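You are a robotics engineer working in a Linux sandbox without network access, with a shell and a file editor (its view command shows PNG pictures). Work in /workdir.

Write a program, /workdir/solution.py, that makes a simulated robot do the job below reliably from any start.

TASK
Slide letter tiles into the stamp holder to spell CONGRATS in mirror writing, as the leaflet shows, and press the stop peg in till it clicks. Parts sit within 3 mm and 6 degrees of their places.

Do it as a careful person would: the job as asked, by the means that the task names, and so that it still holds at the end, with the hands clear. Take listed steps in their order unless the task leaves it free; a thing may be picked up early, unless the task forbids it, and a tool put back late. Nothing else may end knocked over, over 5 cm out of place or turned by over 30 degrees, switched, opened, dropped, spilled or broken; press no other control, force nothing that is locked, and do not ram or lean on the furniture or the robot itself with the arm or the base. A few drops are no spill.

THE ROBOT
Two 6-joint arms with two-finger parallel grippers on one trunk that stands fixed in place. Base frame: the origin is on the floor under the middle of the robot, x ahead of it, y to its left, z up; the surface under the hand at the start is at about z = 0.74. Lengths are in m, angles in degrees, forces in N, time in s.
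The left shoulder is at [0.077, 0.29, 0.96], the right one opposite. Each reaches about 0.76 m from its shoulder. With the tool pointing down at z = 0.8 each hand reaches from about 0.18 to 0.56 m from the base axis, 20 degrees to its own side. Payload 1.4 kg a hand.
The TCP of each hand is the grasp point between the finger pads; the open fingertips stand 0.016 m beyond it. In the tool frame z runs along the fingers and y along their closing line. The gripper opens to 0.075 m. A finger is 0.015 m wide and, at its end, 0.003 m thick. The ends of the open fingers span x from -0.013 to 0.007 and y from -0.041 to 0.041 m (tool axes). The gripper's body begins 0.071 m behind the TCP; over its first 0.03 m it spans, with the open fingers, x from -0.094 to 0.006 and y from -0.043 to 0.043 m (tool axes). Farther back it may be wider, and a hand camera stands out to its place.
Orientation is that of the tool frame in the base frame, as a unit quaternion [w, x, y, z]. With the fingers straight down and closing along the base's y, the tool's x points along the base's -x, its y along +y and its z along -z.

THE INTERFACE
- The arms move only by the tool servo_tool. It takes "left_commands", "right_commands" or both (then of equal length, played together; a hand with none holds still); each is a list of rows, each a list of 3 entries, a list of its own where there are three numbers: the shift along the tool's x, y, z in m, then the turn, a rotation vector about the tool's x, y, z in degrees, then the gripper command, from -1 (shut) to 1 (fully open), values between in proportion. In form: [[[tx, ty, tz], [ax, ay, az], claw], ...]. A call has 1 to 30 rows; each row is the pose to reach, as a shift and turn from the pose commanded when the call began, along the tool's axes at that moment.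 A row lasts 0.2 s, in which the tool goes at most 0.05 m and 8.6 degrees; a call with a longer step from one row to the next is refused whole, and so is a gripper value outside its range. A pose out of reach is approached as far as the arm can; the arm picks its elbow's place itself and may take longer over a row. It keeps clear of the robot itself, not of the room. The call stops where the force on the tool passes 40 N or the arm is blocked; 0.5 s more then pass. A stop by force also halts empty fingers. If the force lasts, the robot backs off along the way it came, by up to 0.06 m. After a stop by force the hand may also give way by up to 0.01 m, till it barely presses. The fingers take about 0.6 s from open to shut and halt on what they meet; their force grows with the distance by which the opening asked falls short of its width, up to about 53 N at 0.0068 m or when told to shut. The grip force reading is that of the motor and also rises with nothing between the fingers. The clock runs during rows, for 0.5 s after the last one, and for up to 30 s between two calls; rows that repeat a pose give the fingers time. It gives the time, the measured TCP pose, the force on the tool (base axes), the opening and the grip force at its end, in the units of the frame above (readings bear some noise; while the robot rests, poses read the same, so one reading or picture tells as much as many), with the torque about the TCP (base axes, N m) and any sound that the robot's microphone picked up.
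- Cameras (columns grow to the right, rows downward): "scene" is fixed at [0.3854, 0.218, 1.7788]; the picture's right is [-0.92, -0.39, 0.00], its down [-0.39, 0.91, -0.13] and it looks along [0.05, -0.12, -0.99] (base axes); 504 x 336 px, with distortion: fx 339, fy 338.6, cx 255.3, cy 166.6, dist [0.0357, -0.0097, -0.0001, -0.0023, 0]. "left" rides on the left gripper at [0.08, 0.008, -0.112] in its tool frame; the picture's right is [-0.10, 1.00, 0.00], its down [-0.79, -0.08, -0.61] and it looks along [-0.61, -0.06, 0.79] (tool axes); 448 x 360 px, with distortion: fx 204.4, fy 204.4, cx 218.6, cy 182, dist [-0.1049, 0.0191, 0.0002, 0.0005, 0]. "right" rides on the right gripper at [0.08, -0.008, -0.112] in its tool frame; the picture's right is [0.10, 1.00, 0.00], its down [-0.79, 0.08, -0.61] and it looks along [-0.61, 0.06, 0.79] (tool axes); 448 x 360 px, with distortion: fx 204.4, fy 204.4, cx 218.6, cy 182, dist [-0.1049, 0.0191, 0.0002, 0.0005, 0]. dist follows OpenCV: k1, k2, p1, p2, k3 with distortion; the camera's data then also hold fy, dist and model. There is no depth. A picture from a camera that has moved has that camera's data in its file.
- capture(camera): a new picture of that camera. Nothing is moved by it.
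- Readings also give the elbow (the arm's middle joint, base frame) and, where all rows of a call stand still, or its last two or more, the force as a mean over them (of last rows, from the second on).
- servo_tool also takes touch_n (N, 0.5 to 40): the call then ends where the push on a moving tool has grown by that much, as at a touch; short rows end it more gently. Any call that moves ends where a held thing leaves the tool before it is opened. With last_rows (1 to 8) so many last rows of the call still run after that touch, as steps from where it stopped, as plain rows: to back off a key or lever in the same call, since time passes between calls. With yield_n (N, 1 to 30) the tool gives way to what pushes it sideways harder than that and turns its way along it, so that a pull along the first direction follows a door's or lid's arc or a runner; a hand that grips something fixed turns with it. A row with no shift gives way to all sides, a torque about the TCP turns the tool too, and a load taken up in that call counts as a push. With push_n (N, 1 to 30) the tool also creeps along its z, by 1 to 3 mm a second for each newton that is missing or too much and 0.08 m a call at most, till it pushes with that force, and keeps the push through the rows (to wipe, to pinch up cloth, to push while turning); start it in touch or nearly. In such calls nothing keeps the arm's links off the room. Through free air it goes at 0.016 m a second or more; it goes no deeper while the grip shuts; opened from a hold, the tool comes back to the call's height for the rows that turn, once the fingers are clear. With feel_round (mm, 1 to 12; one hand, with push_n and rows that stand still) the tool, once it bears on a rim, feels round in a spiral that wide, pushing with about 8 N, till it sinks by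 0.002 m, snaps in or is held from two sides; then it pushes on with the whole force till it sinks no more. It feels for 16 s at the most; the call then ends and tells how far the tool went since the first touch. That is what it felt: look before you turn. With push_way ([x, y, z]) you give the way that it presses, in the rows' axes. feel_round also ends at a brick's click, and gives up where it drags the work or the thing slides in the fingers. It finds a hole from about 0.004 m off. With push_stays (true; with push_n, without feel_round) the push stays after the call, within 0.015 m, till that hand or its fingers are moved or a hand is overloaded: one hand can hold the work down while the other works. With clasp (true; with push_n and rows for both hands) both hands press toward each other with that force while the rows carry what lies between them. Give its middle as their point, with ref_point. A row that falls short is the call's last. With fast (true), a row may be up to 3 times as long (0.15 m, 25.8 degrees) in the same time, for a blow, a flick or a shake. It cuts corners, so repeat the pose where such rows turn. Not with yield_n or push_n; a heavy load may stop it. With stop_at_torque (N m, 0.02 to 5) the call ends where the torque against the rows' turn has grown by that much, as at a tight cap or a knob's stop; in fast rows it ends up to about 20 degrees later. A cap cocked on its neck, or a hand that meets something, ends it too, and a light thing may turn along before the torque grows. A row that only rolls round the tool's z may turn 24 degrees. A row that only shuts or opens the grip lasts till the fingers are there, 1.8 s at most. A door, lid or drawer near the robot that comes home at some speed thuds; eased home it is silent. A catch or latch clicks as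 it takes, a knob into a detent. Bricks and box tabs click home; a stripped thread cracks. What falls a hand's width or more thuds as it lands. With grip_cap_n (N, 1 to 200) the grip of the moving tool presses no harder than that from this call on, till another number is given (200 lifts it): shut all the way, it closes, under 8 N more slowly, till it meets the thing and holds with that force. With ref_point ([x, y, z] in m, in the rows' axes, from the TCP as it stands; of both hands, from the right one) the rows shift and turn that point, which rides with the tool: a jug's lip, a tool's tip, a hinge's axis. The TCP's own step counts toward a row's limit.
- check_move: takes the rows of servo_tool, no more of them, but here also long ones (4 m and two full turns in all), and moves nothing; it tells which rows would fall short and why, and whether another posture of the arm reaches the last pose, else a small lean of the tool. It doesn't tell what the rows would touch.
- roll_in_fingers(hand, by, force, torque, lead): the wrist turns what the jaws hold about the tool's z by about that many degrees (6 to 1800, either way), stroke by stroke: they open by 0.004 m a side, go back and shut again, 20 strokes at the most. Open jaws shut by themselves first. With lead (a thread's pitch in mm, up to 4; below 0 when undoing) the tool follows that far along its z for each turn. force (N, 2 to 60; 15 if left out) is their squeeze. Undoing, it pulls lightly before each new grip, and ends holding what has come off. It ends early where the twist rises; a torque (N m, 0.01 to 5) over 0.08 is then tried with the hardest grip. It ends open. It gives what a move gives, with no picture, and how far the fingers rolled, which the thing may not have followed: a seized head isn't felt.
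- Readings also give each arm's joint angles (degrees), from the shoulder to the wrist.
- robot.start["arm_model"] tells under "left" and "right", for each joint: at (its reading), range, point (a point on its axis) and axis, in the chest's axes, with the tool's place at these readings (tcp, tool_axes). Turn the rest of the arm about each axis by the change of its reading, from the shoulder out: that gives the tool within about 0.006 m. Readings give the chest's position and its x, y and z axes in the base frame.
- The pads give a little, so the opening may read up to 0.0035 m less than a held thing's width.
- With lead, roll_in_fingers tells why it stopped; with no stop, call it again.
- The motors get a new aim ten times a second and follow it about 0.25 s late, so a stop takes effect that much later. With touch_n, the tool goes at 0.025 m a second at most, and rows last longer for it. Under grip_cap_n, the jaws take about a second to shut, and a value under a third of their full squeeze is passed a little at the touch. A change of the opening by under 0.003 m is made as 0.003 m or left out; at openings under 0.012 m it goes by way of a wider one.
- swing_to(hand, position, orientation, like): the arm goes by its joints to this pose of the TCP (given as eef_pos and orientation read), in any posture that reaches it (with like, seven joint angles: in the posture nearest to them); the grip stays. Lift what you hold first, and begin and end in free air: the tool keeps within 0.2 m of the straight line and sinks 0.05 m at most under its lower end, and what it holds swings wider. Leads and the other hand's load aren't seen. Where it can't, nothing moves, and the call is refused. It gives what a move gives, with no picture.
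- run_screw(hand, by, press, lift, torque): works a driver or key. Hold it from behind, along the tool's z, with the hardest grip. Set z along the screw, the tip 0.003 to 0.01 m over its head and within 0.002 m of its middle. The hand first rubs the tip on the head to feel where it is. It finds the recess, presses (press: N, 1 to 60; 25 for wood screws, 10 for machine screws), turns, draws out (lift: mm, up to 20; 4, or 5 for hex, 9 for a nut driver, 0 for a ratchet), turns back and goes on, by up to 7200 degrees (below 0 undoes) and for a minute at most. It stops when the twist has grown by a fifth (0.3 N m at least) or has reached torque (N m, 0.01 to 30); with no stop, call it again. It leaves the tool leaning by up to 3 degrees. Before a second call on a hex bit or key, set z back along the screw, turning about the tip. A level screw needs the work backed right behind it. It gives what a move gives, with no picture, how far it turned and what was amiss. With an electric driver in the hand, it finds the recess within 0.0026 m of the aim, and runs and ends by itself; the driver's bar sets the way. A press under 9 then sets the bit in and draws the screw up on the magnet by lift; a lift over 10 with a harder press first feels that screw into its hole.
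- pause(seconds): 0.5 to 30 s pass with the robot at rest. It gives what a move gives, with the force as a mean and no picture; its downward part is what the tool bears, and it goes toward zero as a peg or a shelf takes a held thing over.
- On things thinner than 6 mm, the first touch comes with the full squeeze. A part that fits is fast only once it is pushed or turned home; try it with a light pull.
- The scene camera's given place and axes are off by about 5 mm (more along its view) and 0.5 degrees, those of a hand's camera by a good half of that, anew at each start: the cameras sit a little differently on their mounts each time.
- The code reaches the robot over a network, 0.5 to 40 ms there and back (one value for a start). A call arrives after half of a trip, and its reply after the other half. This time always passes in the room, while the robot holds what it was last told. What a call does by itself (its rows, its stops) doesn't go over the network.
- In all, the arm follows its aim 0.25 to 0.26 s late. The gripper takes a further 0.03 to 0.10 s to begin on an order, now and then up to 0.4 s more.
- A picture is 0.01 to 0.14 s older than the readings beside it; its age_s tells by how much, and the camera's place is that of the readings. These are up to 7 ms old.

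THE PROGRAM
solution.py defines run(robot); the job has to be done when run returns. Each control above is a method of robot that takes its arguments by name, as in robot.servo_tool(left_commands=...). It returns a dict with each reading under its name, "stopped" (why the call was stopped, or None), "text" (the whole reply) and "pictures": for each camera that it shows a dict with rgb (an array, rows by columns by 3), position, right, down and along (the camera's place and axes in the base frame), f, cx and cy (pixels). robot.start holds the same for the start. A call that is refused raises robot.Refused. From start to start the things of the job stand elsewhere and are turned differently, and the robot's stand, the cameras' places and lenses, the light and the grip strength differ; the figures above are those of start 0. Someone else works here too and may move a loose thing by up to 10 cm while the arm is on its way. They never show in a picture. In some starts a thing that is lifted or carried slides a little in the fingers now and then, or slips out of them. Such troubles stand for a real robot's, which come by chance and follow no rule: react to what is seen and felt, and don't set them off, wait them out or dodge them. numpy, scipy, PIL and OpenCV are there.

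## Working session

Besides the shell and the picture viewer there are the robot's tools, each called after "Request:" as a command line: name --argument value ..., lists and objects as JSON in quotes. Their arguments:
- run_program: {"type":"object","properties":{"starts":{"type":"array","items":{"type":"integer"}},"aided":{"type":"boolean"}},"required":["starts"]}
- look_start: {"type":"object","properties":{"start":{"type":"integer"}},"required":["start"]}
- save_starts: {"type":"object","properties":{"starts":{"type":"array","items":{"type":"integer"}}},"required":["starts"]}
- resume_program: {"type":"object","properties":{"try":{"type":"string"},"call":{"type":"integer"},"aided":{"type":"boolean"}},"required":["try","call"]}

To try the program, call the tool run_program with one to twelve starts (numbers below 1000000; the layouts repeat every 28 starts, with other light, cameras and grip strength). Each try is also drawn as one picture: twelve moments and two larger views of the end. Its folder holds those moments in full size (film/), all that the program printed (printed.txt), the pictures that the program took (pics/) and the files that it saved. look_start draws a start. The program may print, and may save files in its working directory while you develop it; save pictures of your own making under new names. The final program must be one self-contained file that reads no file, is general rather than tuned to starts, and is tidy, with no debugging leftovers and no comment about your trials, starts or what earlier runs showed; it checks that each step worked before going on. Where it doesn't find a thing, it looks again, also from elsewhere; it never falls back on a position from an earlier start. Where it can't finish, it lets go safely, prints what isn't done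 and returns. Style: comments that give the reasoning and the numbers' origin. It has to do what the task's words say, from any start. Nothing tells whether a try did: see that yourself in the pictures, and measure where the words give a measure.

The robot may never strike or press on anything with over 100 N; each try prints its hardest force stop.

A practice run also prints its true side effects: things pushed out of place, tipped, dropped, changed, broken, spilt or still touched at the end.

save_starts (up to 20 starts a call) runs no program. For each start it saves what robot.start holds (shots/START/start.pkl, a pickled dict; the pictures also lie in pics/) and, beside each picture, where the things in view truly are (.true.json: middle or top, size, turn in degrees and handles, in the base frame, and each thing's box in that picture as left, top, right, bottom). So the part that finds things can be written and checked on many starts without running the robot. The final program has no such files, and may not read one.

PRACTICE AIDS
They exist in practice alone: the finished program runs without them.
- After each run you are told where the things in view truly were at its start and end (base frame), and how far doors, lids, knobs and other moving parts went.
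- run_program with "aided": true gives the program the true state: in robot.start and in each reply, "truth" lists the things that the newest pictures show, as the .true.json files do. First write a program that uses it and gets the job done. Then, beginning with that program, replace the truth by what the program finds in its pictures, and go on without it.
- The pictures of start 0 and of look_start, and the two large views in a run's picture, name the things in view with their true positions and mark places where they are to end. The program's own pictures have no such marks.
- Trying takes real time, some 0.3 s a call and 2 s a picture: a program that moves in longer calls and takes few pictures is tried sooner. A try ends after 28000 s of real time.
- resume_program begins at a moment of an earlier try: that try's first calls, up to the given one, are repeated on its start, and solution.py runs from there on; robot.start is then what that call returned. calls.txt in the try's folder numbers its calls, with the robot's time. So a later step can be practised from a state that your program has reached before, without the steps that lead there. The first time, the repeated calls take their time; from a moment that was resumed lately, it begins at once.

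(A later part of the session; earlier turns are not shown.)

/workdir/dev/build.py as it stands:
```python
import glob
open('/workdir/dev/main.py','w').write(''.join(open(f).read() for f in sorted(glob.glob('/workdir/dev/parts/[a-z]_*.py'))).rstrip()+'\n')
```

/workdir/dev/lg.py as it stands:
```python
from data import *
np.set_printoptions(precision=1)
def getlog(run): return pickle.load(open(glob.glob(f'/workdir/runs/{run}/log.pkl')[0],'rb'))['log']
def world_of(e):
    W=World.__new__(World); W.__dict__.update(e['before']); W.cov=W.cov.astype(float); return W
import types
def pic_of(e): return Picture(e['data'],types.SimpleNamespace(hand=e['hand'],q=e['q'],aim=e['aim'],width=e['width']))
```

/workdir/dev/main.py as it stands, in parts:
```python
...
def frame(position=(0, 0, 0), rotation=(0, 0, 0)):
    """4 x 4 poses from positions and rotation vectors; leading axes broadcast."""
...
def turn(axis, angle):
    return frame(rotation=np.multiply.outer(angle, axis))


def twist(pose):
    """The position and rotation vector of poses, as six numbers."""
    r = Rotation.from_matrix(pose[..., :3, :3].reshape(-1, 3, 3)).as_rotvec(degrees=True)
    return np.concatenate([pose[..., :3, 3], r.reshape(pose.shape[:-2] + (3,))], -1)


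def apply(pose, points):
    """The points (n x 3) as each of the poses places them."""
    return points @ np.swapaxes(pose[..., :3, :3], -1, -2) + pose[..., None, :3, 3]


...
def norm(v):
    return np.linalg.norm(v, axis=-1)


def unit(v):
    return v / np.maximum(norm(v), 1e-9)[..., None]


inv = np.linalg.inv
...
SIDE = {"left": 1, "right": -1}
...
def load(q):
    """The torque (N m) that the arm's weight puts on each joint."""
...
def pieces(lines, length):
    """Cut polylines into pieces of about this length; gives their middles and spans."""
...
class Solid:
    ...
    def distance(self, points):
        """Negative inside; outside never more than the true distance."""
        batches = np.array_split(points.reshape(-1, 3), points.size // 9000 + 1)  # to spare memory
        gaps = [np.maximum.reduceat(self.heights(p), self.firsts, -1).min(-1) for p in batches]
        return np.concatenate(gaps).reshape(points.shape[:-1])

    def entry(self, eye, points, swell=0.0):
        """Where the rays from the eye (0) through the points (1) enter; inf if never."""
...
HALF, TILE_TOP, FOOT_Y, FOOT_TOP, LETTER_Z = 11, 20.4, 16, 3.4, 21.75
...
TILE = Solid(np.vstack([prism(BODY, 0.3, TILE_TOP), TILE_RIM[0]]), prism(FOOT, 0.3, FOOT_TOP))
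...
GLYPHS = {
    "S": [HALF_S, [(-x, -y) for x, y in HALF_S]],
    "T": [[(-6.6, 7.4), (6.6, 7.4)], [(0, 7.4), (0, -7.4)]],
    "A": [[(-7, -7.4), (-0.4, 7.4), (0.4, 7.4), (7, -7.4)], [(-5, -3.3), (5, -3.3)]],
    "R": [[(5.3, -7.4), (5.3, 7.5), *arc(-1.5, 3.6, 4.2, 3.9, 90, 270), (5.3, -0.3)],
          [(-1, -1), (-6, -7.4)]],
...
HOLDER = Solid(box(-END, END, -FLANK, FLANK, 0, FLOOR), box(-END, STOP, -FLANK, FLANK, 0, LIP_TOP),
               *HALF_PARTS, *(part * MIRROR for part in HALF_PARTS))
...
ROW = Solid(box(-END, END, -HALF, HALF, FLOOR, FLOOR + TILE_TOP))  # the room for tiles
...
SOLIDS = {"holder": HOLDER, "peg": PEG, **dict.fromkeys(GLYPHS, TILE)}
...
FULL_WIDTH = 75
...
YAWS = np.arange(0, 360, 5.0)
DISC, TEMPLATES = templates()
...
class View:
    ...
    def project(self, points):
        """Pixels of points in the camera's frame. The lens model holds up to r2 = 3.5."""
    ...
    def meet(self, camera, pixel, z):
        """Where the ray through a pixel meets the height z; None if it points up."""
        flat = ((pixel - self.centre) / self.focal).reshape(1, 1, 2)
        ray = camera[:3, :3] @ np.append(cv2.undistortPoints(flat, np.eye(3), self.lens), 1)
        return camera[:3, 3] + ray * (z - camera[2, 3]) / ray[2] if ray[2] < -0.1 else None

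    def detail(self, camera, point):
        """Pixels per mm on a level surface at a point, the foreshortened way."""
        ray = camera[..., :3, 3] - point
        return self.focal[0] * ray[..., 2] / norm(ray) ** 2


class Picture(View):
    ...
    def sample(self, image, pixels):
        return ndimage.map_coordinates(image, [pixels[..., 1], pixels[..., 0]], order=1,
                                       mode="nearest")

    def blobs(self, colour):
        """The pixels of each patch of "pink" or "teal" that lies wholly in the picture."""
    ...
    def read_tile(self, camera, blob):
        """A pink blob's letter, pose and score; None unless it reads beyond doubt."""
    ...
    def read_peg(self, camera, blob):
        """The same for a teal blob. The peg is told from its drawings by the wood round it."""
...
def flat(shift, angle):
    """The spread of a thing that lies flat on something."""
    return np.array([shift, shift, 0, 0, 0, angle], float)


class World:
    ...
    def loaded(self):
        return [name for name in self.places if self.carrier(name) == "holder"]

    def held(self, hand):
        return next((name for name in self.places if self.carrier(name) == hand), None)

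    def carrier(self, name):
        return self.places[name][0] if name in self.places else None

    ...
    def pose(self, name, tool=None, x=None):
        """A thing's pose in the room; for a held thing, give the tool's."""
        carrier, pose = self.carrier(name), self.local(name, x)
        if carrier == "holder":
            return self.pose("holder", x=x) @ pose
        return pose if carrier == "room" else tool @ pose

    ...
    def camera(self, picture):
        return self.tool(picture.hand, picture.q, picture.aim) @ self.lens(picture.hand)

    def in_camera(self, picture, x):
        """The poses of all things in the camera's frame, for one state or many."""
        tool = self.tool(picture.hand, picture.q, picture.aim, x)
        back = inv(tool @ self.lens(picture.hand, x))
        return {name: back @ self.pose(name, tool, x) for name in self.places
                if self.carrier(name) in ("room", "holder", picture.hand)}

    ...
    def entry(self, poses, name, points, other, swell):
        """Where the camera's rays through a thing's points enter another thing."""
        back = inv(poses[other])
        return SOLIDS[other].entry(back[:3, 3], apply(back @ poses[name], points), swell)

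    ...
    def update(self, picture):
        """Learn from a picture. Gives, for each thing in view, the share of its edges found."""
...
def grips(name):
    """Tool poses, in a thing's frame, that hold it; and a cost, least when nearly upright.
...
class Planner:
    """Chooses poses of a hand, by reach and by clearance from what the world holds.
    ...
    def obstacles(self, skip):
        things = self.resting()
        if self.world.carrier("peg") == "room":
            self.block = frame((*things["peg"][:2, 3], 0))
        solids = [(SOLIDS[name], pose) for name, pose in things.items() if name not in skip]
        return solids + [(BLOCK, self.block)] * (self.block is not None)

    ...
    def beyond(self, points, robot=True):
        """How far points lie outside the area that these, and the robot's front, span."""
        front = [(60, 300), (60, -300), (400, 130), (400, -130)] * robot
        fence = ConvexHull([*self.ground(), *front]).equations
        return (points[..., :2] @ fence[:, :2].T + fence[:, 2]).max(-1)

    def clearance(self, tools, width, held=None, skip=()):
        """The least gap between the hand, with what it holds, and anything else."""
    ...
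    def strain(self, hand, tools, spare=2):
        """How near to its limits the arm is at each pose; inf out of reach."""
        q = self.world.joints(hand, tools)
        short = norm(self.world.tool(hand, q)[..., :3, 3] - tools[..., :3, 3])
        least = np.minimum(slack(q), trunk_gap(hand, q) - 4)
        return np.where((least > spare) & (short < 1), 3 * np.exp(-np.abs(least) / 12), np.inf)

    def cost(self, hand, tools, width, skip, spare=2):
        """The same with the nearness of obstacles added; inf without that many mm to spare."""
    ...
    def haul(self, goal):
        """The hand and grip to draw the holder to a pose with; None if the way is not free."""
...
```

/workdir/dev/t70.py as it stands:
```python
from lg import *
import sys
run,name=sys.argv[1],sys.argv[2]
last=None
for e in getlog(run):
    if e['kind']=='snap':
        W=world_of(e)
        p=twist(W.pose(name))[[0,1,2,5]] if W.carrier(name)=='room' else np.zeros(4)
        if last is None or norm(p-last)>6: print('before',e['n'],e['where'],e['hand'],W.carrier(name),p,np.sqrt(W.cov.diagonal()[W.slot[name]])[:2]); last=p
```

```bash
cd /workdir/dev; cat > t71.py <<'E'
from lg import *
import sys,cv2
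run=sys.argv[1]; a,b=int(sys.argv[2]),int(sys.argv[3]); ims=[]
for e in getlog(run):
    if e['kind']=='snap' and a<=e['n']<=b:
        W=world_of(e); P=pic_of(e); cam=W.camera(P); im=cv2.resize(np.asarray(e['data']['rgb'],np.uint8)[...,::-1],None,fx=2,fy=2,interpolation=cv2.INTER_CUBIC)
        for blob in P.blobs('pink'):
            r=P.read_tile(cam,blob)
            if r:
                print(e['n'],r[0],twist(r[1])[[0,1,5]],round(r[2],2),'detail',round(P.detail(cam,r[1][:3,3]),2),len(blob)); c=(2*blob.mean(0)).astype(int); cv2.circle(im,tuple(c),30,(0,255,0),1); cv2.putText(im,r[0],tuple(c+25),0,0.7,(0,255,0),2)
        print(e['n'],{k:round(v,2) for k,v in W.update(P).items()})
        ims.append(im)
cv2.imwrite('m.png',np.hstack(ims[-2:]))
E
python t71.py 043_start170 296 301
```

```text
297 C [552.1 155.  -15. ] 0.9 detail 0.62 595
297 N [500.1 186.5  75. ] 0.85 detail 0.58 712
297 O [ 771.    -4.9 -115. ] 0.72 detail 0.38 402
297 Y [447.5 -84.1 -75. ] 0.86 detail 0.59 353
297 {'O': 0.83, 'N': 0.91, 'Y': 0.97, 'C': 1.0, 'holder': 0.78}
```

View /workdir/dev/m.png

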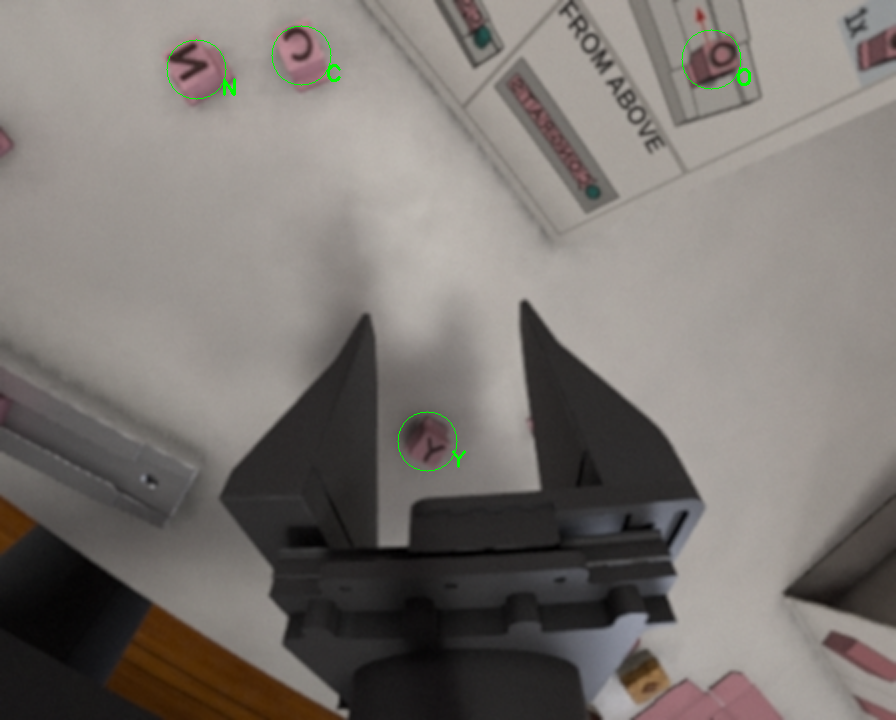

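```bash
cd /workdir/dev; ls -d ../runs/*/log.pkl | wc -l; cat > t72.py <<'E'
from lg import *
import sys,multiprocessing as mp, main
def reading(P,camera,blob):
    self=P
    middle = self.meet(camera, blob.mean(0), 9)
    if middle is None or self.detail(camera, middle) < 0.28: return None
    middle[2] = 0
    misfit = self.misfit(camera, blob, TILE, frame(middle) @ turn(Z, YAWS))
    if misfit.min() > 0.1: return None
    grid = np.arange(-13, 14.0)
    spots = middle + np.stack(np.meshgrid(grid, grid, [LETTER_Z], indexing="ij"), -1)
    top = self.sample(self.light, self.project(apply(inv(camera), spots[:, :, 0])))
    windows = np.lib.stride_tricks.sliding_window_view(-top, (21, 21)).reshape(49, -1)[:, DISC]
    match = TEMPLATES @ unit(windows - windows.mean(1, keepdims=True)).T
    score = match - 2.5 * (misfit - misfit.min())[:, None]
    letter, yaw, shift = np.unravel_index(score.argmax(), score.shape)
    lead = score.max() - np.delete(score, letter, 0).max()
    return list(GLYPHS)[letter], middle[:2], score.max(), lead, misfit.min(), self.detail(camera, middle)
def one(run):
    out=[]; places={}
    L=[e for e in getlog(run) if e['kind']=='snap']
    for e in L:
        try: W=world_of(e); P=pic_of(e); cam=W.camera(P)
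        except Exception as x: return run,[],{}
        for n in W.places:
            if W.carrier(n)=='room' and n!='holder': places.setdefault(n,[]).append((e['n'],*W.pose(n)[:2,3]))
        screens = [(ROW if name == "holder" else SOLIDS[name], inv(cam @ pose)) for name, pose in W.in_camera(P, W.x).items() if name in ("holder", W.held(P.hand))]
        rs=[reading(P,cam,b) for b in P.blobs('pink')]
        for b in P.blobs('teal'):
            r=P.read_peg(cam,b)
            if r: rs.append(('peg',r[1][:2,3],r[2],1,0,P.detail(cam,r[1][:3,3])))
        for r in rs:
            if r and (r[2]>0.55 or r[0]=='peg'):
                ray=np.array([cam[:3,3],[*r[1],9]])
                if any(solid.entry(*apply(back, ray)) < 1 for solid, back in screens): continue
                out.append((e['n'],e['where'],*r))
    return run,out,places
runs=[r.split('/')[-2] for r in sorted(glob.glob('../runs/*/log.pkl')) if int(r.split('/')[-2][:3]) in (31,35,38,39,42,43)]
with mp.Pool(2) as p: R=p.map(one,runs,1)
pickle.dump(R,open('t72.pkl','wb'))
E
time OMP_NUM_THREADS=1 python t72.py
```

```text
124
real	2m14.817s
user	4m17.218s
sys	0m2.319s
```

```bash
cd /workdir/dev; cat > t73.py <<'E'
import pickle,numpy as np
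np.set_printoptions(suppress=True,precision=2,linewidth=200)
R=pickle.load(open('t72.pkl','rb')); T=[];F=[];first=[]
for run,out,places in R:
    best={}
    for n,where,name,xy,score,lead,mis,det in out:
        P=np.array(places.get(name,[(0,1e4,1e4)]))
        true=np.linalg.norm(P[:,1:]-xy,axis=1).min()<(40 if where=='survey' else 20) and not (run=='043_start170' and name=='O' and xy[0]>700)
        ok=lead>0.06 and mis<0.08
        if name=='peg':
            if not true: print('PEG',run,n,where,xy,score,det)
            continue
        (T if true else F).append((score,lead,mis,det))
        if not true and score>0.66 and ok: print(run,n,where,name,xy,round(score,2),round(lead,2),round(mis,3),round(det,2))
        if true and ok and where=='survey': best.setdefault(name,[]).append(score)
    first+=[(max(v),sum(np.array(v)>0.72)) for v in best.values()]
T,F,first=map(np.array,(T,F,first)); print(len(R),len(T),len(F))
ok=(T[:,1]>0.06)&(T[:,2]<0.08)
print('true scores',np.histogram(T[ok,0],[.55,.6,.65,.72,.75,.78,.8,.85,.9,1])[0])
print('best in survey',np.histogram(first[:,0],[.55,.6,.65,.72,.75,.78,.8,.85,.9,1])[0],'counts',np.bincount(first[:,1].astype(int)))
ok=(F[:,1]>0.06)&(F[:,2]<0.08)
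print('false',np.histogram(F[ok,0],[.55,.6,.65,.72,.75,.78,.8,.85,.9,1])[0])
E
python t73.py
```

```text
039_start56 14 survey C [514.22 -65.11] 0.69 0.19 0.047 0.3
039_start69 371 slide T [ 386.73 -244.88] 0.68 0.16 0.056 0.51
039_start69 373 slide T [ 387.47 -243.81] 0.67 0.16 0.078 0.51
042_start117 249 let_go T [ 360.11 -114.43] 0.68 0.28 0.039 0.37
042_start128 237 seat T [ 471.83 -169.47] 0.71 0.08 0.027 0.44
043_start168 14 survey T [462.06 -72.55] 0.78 0.1 0.064 0.35
043_start168 42 survey T [ 364.77 -209.53] 0.71 0.23 0.044 0.81
043_start168 53 survey T [ 362.3  -208.26] 0.7 0.22 0.057 0.66
043_start170 150 slide T [446.72 -81.93] 0.68 0.14 0.061 0.44
043_start170 201 slide T [445.38 -80.95] 0.66 0.15 0.067 0.45
043_start170 297 search O [773.96  -5.86] 0.72 0.07 0.063 0.38
043_start178 319 approach T [ 401.3  -231.49] 0.72 0.12 0.043 0.64
043_start181 468 slide T [ 389.48 -243.1 ] 0.72 0.17 0.056 0.58
043_start181 470 slide T [ 389.95 -243.58] 0.7 0.14 0.04 0.58
043_start182 363 slide T [ 370.55 -199.39] 0.67 0.07 0.039 0.41
42 9151 219
true scores [ 205  336  955  544  769  686 2298 2072  648]
best in survey [  1   0   4  11   7  17  78 138 143] counts [ 5 35 25 27 31 55 46 39 39 32 24 19 10  3  2  2  2  0  2  0  1]
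false [37 20 14  2  1  0  0  0  0]
```

```bash
cd /workdir/dev; cat >> t73.py <<'E'
print()
rows=[]
for run,out,places in R:
    by={}
    for n,where,name,xy,score,lead,mis,det in out:
        if name!='peg' and lead>0.06 and mis<0.08 and det>0.5: by.setdefault(name,[]).append(score)
    for k,v in by.items():
        if len(v)>=4: rows.append((np.percentile(v,75),max(v),np.mean(np.array(v)>0.72),np.mean(np.array(v)>0.75),len(v),run,k))
rows.sort()
for r in rows[:14]: print(np.array(r[:5]),*r[5:])
for k in 'STARGNOCEY': print(k,np.median([r[0] for r in rows if r[6]==k]).round(2),end=' ')
E
python t73.py | tail -16; grep -B3 -A6 "the way to" ../runs/043_start178/trace.txt ../runs/043_start182/trace.txt -h | cut -c1-120
```

```text
[0.66 0.69 0.   0.   4.  ] 039_start85 G
[0.68 0.82 0.2  0.2  5.  ] 035_start78 R
[ 0.69  0.72  0.03  0.   40.  ] 039_start92 G
[0.7  0.72 0.   0.   4.  ] 043_start172 T
[ 0.71  0.77  0.22  0.06 18.  ] 042_start123 R
[ 0.72  0.85  0.27  0.18 11.  ] 038_start76 G
[0.72 0.8  0.25 0.25 8.  ] 042_start120 E
[0.72 0.74 0.25 0.   4.  ] 039_start85 S
[ 0.73  0.88  0.28  0.22 32.  ] 039_start95 E
[0.73 0.79 0.25 0.25 8.  ] 043_start177 A
[0.73 0.8  0.25 0.25 4.  ] 039_start86 S
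[ 0.74  0.89  0.35  0.19 26.  ] 035_start67 E
[ 0.74  0.83  0.27  0.27 11.  ] 043_start177 N
[0.74 0.75 0.5  0.   4.  ] 043_start170 S
S 0.8 T 0.9 A 0.85 R 0.85 G 0.83 N 0.85 O 0.89 C 0.89 E 0.85 Y 0.9  142 slide r S w53.5 share 0.96 h 0.74 est [-90.6  -0.1  14.    0.    0.   -0.3]  F [ 0.1  0.7 -1. ] strain [-0.2 -0.5 -
== take ['T'] at call 142
 145 approach r T w53.5 share 0.98 h 0.88 est [ -65.9   55.4    0.    -0.    -0.  -117.9]  F [ 3.1  2.7 -0.6] strain [ 0
!! trouble the way to T has changed
== recover [] at call 145
 150 recover r  w53.5  F [-1.9 -1.5 -0.7] strain [-0.1  0.3 -0.4  0.3 -0.   0. ]
== take ['T'] at call 150
 153 approach r T w37.7 share 0.98 h 0.91 est [ -65.9   55.4    0.    -0.    -0.  -117.8]  F [0.7 0.2 0. ] strain [ 0.2 
 157 approach r T w37.7 share 0.93 h 0.92 est [ -65.9   55.4    0.    -0.    -0.  -117.9]  F [ 0.  -0.4  1.7] strain [ 0
 160 approach r T w37.4 share 0.95 h 0.87 est [ -66.    55.5    0.    -0.    -0.  -118.1]  F [0.4 0.1 2.5] strain [-0.  
--
 303 slide l R w54.1 share 1.00 h 0.97 est [-24.    0.4  14.    0.    0.    1.1]  F [-0.5 -0.5 -1. ] strain [-0.1 -0.7 -
== take ['G'] at call 303
 310 approach r G w53.9 share 0.96 h -1.00 est [-39.5 270.8   0.    0.    0.   55.3]  F [-5.  -2.2 -0.2] strain [ 0.1  0
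!! trouble the way to G has changed
== recover [] at call 310
 315 recover r  w53.9  F [-4.2 -1.6 -0.2] strain [-0.  -0.   0.3 -0.4  0.  -0. ]
== take ['G'] at call 315
 318 approach r G w53.9 share 1.00 h -1.00 est [-39.3 270.8   0.    0.    0.   55.4]  F [ 4.8  2.5 -0.9] strain [-0.4 -0
 322 approach r G w53.9 share 1.00 h -1.00 est [-39.3 270.7   0.    0.    0.   55.6]  F [ 0.6 -0.6  1.9] strain [ 0.2  1
 326 take r G w20.9 share 1.00 h -1.00 inhand [ 8.2  0.  23.8]  F [ 0.4  1.9 -2.3] strain [-0.  -2.8 -0.7  0.7 -0.3 -0. 
```

```bash
cd /workdir/dev; cat > t74.py <<'E'
from lg import *
import cv2
R={r[0]:r for r in pickle.load(open('t72.pkl','rb'))}
rows=[]
for run,k in (('039_start92','G'),('042_start123','R'),('039_start95','E'),('038_start76','G')):
    L={e['n']:e for e in getlog(run) if e['kind']=='snap'}
    rs=[o for o in R[run][1] if o[2]==k]; print(run,[(o[0],round(o[4],2),round(o[7],2)) for o in rs if o[4]>0.72])
    rs=[o for o in rs if o[7]>0.5]; row=[]
    for o in [rs[i] for i in np.linspace(0,len(rs)-1,6).astype(int)]:
        e=L[o[0]]; W=world_of(e); P=pic_of(e); c=P.project(apply(inv(W.camera(P)),np.array([[*o[3],12.]])))[0]; sc,half=4,25
        M=np.array([[-sc,0,sc*(half+c[0])],[0,-sc,sc*(half+c[1])]],float)
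        im=cv2.warpAffine(np.asarray(e['data']['rgb'],np.uint8)[...,::-1],M,(2*half*sc,2*half*sc),flags=cv2.INTER_CUBIC)
        cv2.putText(im,f'{o[0]} s{o[4]:.2f} m{o[6]:.3f}',(3,14),0,0.5,(0,255,255),1); row.append(im)
    rows.append(np.hstack(row))
cv2.imwrite('m.png',np.vstack(rows))
E
python t74.py
```

```text
039_start92 [(28, np.float64(0.72), np.float64(0.33)), (364, np.float64(0.72), np.float64(1.0))]
042_start123 [(13, np.float64(0.78), np.float64(0.48)), (23, np.float64(0.78), np.float64(0.44)), (64, np.float64(0.72), np.float64(0.76)), (270, np.float64(0.74), np.float64(0.88)), (273, np.float64(0.75), np.float64(0.88)), (276, np.float64(0.77), np.float64(0.89))]
039_start95 [(27, np.float64(0.8), np.float64(0.3)), (52, np.float64(0.76), np.float64(0.32)), (67, np.float64(0.88), np.float64(0.67)), (69, np.float64(0.87), np.float64(0.68)), (96, np.float64(0.84), np.float64(0.43)), (98, np.float64(0.83), np.float64(0.43)), (172, np.float64(0.76), np.float64(0.56)), (274, np.float64(0.77), np.float64(0.4)), (289, np.float64(0.74), np.float64(0.41)), (292, np.float64(0.72), np.float64(0.57)), (319, np.float64(0.74), np.float64(0.56)), (454, np.float64(0.86), np.float64(0.6)), (456, np.float64(0.85), np.float64(0.6)), (513, np.float64(0.88), np.float64(0.66)), (515, np.float64(0.88), np.float64(0.66)), (518, np.float64(0.73), np.float64(0.33)), (528, np.float64(0.77), np.float64(0.32))]
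038_start76 [(67, np.float64(0.75), np.float64(0.6)), (70, np.float64(0.85), np.float64(0.6)), (182, np.float64(0.73), np.float64(1.12))]
```

View /workdir/dev/m.png

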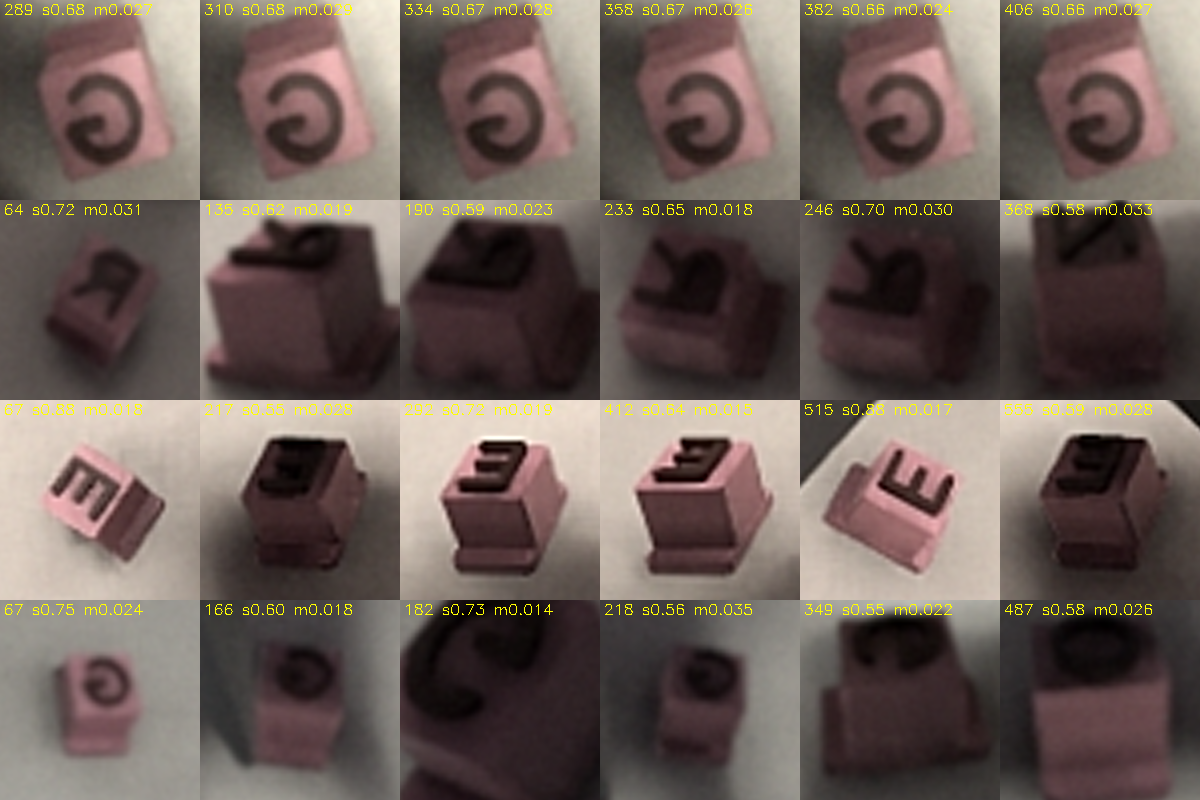

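```bash
cd /workdir/dev; sed -e 's/^    return list(GLYPHS)\[letter\], middle\[:2\], score.max(), lead, misfit.min(), self.detail(camera, middle)/    return list(GLYPHS)[letter], middle[:2], score.max(), lead, misfit.min(), self.detail(camera, middle), top.astype(np.float32), misfit.astype(np.float32), unit(camera[:3,3]-middle)/' -e "s/r\[2\]>0.55 or r\[0\]=='peg'/r[0]!='peg'/" -e 's/t72.pkl/t75.pkl/' t72.py > t75.py; time OMP_NUM_THREADS=1 python t75.py; ls -la t75.pkl
```

```text
-rw-r--r-- 1 agent agent 37856541 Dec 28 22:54 t75.pkl
real	2m4.386s
user	3m57.719s
sys	0m1.779s
```

```bash
cd /workdir/dev; cat > t76.py <<'E'
from data import *
import main
R=pickle.load(open('t75.pkl','rb')); D=[]; N=list(GLYPHS)
for run,out,places in R:
    if run=='043_start170': places['O']=[p for p in places['O'] if p[1]<700]
    PL={k:np.array(v) for k,v in places.items() if k!='peg'}
    for n,where,name,xy,score,lead,mis,det,top,misfit,ray in out:
        if mis>0.08: continue
        d={k:min(norm(v[np.abs(v[:,0]-n).argmin(),1:]-xy), norm(v[np.abs(v[:,0]-max(n,58)).argmin(),1:]-xy), norm(v[np.abs(v[:,0]-n-4).argmin(),1:]-xy)) for k,v in PL.items() if v[-1,0]>=n-3}
        k=min(d,key=d.get,default=None)
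        if name in d and d[name]<(50 if where=='survey' else 20): k=name
        if k and d[k]>(50 if where=='survey' else 20): k=None
        D.append((run,n,where,k,top,misfit,det,ray))
grid=np.arange(-10,11.); G=np.stack(np.meshgrid(grid,grid,indexing='ij'),-1).reshape(-1,2)[DISC]
def evaluate(label,basis,pre=lambda t:t,T=TEMPLATES,verbose=False):
    Q=np.linalg.qr(basis)[0]; flat=lambda v: unit(v-v@Q@Q.T); T=flat(T).astype(np.float32); res=[]
    for run,n,where,k,top,misfit,det,ray in D:
        w=np.lib.stride_tricks.sliding_window_view(-pre(top),(21,21)).reshape(49,-1)[:,DISC]
        s=(T.reshape(-1,T.shape[-1])@flat(w).T.astype(np.float32)).reshape(10,72,49)-2.5*(misfit-misfit.min())[:,None]; b=s.max((1,2)); o=np.argsort(-b)
        res.append((b[o[0]],b[o[0]]-b[o[1]],0 if k==N[o[0]] else 1 if k else 2,o[0]))
    res=np.array(res); ok=res[:,1]>0.06; e=[.6,.66,.69,.72,.75,.78,.81,.85,1]
    print(label); [print('  ',t,np.histogram(res[ok&(res[:,2]==i),0],e)[0]) for i,t in enumerate(('true ','wrong','none '))]
    if verbose:
        for d,r in zip(D,res):
            if r[1]>0.06 and r[2] and r[0]>0.7: print('   ',d[0],d[1],d[2],d[3],N[int(r[3])],r[:2],round(d[6],2),round(d[7][2],2))
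    return res
one=np.ones((len(G),1))
if __name__=='__main__':
    print(len(D),'bins .6,.66,.69,.72,.75,.78,.81,.85,1')
    evaluate('now',one)
    evaluate('ramps',np.hstack([one,G]))
    evaluate('log ramps',np.hstack([one,G]),lambda t:np.log(t+12),verbose=True)
E
time python t76.py
```

```text
10235 bins .6,.66,.69,.72,.75,.78,.81,.85,1
now
   true  [ 433  394  465  544  770 1119 1865 2720]
   wrong [22  6  5  1  0  0  0  0]
   none  [0 0 0 1 0 0 0 0]
ramps
   true  [ 270  336  389  484  634 1066 1939 3135]
   wrong [66 10  3  0  0  0  0  0]
   none  [1 0 0 0 0 0 0 0]
log ramps
   true  [ 169  186  319  328  485  802 1719 4335]
   wrong [76 18  4  4  2  1  0  0]
   none  [2 0 0 0 0 0 0 0]
    035_start60 17 survey A Y [0.74 0.06] 0.31 0.57
    035_start60 31 survey A Y [0.76 0.09] 0.34 0.63
    039_start56 14 survey A Y [0.79 0.06] 0.42 0.65
    039_start56 161 approach G C [0.71 0.07] 0.64 0.63
    042_start117 37 survey A Y [0.72 0.09] 0.42 0.75
    043_start168 14 survey A Y [0.74 0.11] 0.43 0.66
    043_start177 300 search A Y [0.74 0.06] 0.37 0.68
    043_start180 438 approach O C [0.75 0.07] 0.73 0.61
    043_start183 80 approach N Y [0.7  0.08] 0.62 0.39
real	0m8.999s
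user	0m15.739s
sys	0m0.143s
```

```bash
cd /workdir/dev; cat > t77.py <<'E'
from t76 import *
def none(res):
    r=res[res[:,2]==2]; r=r[np.argsort(-r[:,0])[:6]]; print('   none top',r[:,:2].round(2).tolist(),len(res[res[:,2]==2]))
    r=res[(res[:,2]==1)&(res[:,0]>0.72)]; print('   wrong leads',np.sort(r[:,1])[::-1][:8].round(2))
B=np.hstack([one,G])
none(evaluate('now',one))
none(evaluate('ramps',B))
none(evaluate('sqrt ramps',B,lambda t:np.sqrt(t+12)))
none(evaluate('quad',np.hstack([B,G**2,G.prod(1,keepdims=True)])))
for st,soft in ((3.2,2),(3.2,3),(2.6,3)):
    spots=np.c_[G,0*G[:,0]]; turned=apply(turn(-Z,YAWS),spots)[...,None,:2]
    T=np.array([np.clip((st/2-norm(turned-pieces(l,0.7)[0]).min(-1))/soft+0.5,0,1) for l in GLYPHS.values()])
    none(evaluate(f'ramps {st} {soft}',B,T=T))
E
python t77.py
```

```text
now
   true  [ 433  394  465  544  770 1119 1865 2720]
   wrong [22  6  5  1  0  0  0  0]
   none  [0 0 0 1 0 0 0 0]
   none top [[0.72, 0.07], [0.6, 0.0], [0.6, 0.03], [0.56, 0.07], [0.53, 0.05], [0.52, 0.06]] 29
   wrong leads [0.17 0.05 0.04 0.04 0.04 0.04 0.03 0.03]
ramps
   true  [ 270  336  389  484  634 1066 1939 3135]
   wrong [66 10  3  0  0  0  0  0]
   none  [1 0 0 0 0 0 0 0]
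   none top [[0.72, 0.05], [0.62, 0.01], [0.6, 0.07], [0.6, 0.11], [0.59, 0.02], [0.56, 0.06]] 29
   wrong leads [0.04 0.03 0.03 0.02 0.02 0.02 0.01 0.01]
sqrt ramps
   true  [ 222  234  356  382  584  860 1845 3881]
   wrong [64 12  2  1  0  0  0  0]
   none  [2 0 0 0 0 0 0 0]
   none top [[0.73, 0.05], [0.62, 0.02], [0.61, 0.07], [0.61, 0.11], [0.59, 0.0], [0.57, 0.08]] 29
   wrong leads [0.06 0.05 0.05 0.04 0.04 0.03 0.03 0.02]
quad
   true  [ 302  287  343  439  723 1074 2037 3163]
   wrong [23  7 10  3  0  0  0  0]
   none  [1 0 1 0 0 0 1 0]
   none top [[0.82, 0.12], [0.7, 0.1], [0.62, 0.13], [0.62, 0.03], [0.53, 0.09], [0.51, 0.01]] 29
   wrong leads [0.24 0.13 0.08 0.05 0.05 0.04 0.04 0.04]
ramps 3.2 2
   true  [ 146  157  295  391  420  614 1421 4871]
   wrong [105  37   9   4   1   0   0   0]
   none  [2 0 0 0 0 0 0 0]
   none top [[0.75, 0.05], [0.65, 0.02], [0.64, 0.11], [0.63, 0.02], [0.63, 0.07], [0.59, 0.05]] 29
   wrong leads [0.23 0.14 0.1  0.08 0.06 0.06 0.05 0.05]
ramps 3.2 3
   true  [  72   89  188  293  413  468 1032 5677]
   wrong [103  57  40   8   6   1   0   0]
   none  [3 1 0 0 0 0 0 0]
   none top [[0.78, 0.04], [0.68, 0.11], [0.67, 0.02], [0.67, 0.02], [0.65, 0.08], [0.62, 0.07]] 29
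   wrong leads [0.23 0.23 0.16 0.16 0.13 0.13 0.12 0.12]
ramps 2.6 3
   true  [ 113  146  254  367  418  575 1312 5097]
   wrong [99 49 10  8  1  0  0  0]
   none  [2 0 0 0 0 0 0 0]
   none top [[0.76, 0.05], [0.66, 0.02], [0.65, 0.11], [0.65, 0.02], [0.63, 0.07], [0.6, 0.05]] 29
   wrong leads [0.23 0.23 0.15 0.11 0.11 0.1  0.1  0.07]
```

```bash
cd /workdir/dev; python t70.py 043_start175 holder; cat > t78.py <<'E'
from lg import *
L=[e for e in getlog('043_start175') if e['kind']=='snap']
W=world_of(L[-1]); P=Planner(W); P.wall=(unit(np.array([69.5,71.9,0])),600.1)
W0=world_of([e for e in L if e['n']==140][0]); home=W0.pose('holder')
for n in W0.places:
    if n!='holder': P.vacated.append(W0.pose(n)[:3,3])
P.vacated.extend(apply(home,HOLDER.corners)); P.block=frame((*W0.pose('peg')[:2,3],0))
now=W.pose('holder'); way=(home-now)[:3,3]; print(twist(home),twist(now),norm(way))
holds,own=grips('holder'); skip=['holder',*W.loaded()]
for short in (0,15,30,40):
    goal=frame(-short*unit(way))@home
    others = np.vstack([apply(pose, solid.corners) for solid, pose in P.obstacles(skip)])
    w = frame(np.linspace(0, (goal - now)[:3, 3], 9)[1:]) @ now; corners=apply(goal,HOLDER.corners)
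    print(short,HOLDER.distance(apply(inv(w), others)).min(),(corners@P.wall[0]).max()-P.wall[1],P.beyond(corners).max(),P.beyond(corners,False).max(),[[round(P.cost(h,p@holds,FULL_WIDTH,s).min(),1) for p,s in ((now,['holder']),(w[3],skip),(goal,skip))] for h in SIDE], bool(P.haul(goal)))
    for h in SIDE:
        c=np.array([P.cost(h,p@holds,FULL_WIDTH,s) for p,s in ((now,['holder']),(w[3],skip),(goal,skip))]); print('  ',h,c.max(0).min(),np.isfinite(c).sum(1), np.isfinite(P.strain(h,goal@holds)).sum(), P.clearance(goal@holds,FULL_WIDTH,skip=skip).max(),P.clearance(now@holds,FULL_WIDTH,skip=['holder']).max())
E
python t78.py
```

```text
before 8 survey left None [0. 0. 0. 0.] [0. 0.]
before 69 approach left room [621.5  99.6   0.  -30.8] [3.5 3.3]
before 140 approach left room [550.4  83.3   0.  -37.8] [2.5 2.4]
before 164 draw left room [501.2 113.5   0.  -38.5] [4. 4.]
[550.4  83.3   0.    0.    0.  -37.8] [503.3 111.7   0.    0.    0.  -38.1] 54.96840369235247
0 4.429790534043718 -116.75296404533265 1.1368683772161603e-13 1.1368683772161603e-13 [[np.float64(0.4), np.float64(0.4), np.float64(0.4)], [np.float64(inf), np.float64(inf), np.float64(inf)]] False
   left 0.38918560136398267 [71 56 46] 66 8.5 8.5
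   right inf [0 0 0] 0 8.5 8.5
15 4.200127236390756 -120.11856247921384 -0.1682802452831993 -0.1682802452831993 [[np.float64(0.4), np.float64(0.4), np.float64(0.4)], [np.float64(inf), np.float64(inf), np.float64(inf)]] False
   left 0.3871762330006198 [71 59 53] 70 8.5 8.5
   right inf [0 0 0] 0 8.5 8.5
30 3.970463938737737 -123.48416091309502 -0.33656049056651227 -0.33656049056651227 [[np.float64(0.4), np.float64(0.4), np.float64(0.4)], [np.float64(inf), np.float64(inf), np.float64(inf)]] False
   left 0.3867156596065265 [71 59 58] 77 8.5 8.5
   right inf [0 0 0] 0 8.5 8.5
40 3.8173550736357242 -125.72789320234915 -0.44874732075533075 -0.44874732075533075 [[np.float64(0.4), np.float64(0.4), np.float64(0.4)], [np.float64(inf), np.float64(inf), np.float64(inf)]] False
   left 0.3867156596065265 [71 66 59] 79 8.5 8.5
   right inf [0 0 0] 0 8.5 8.5
```

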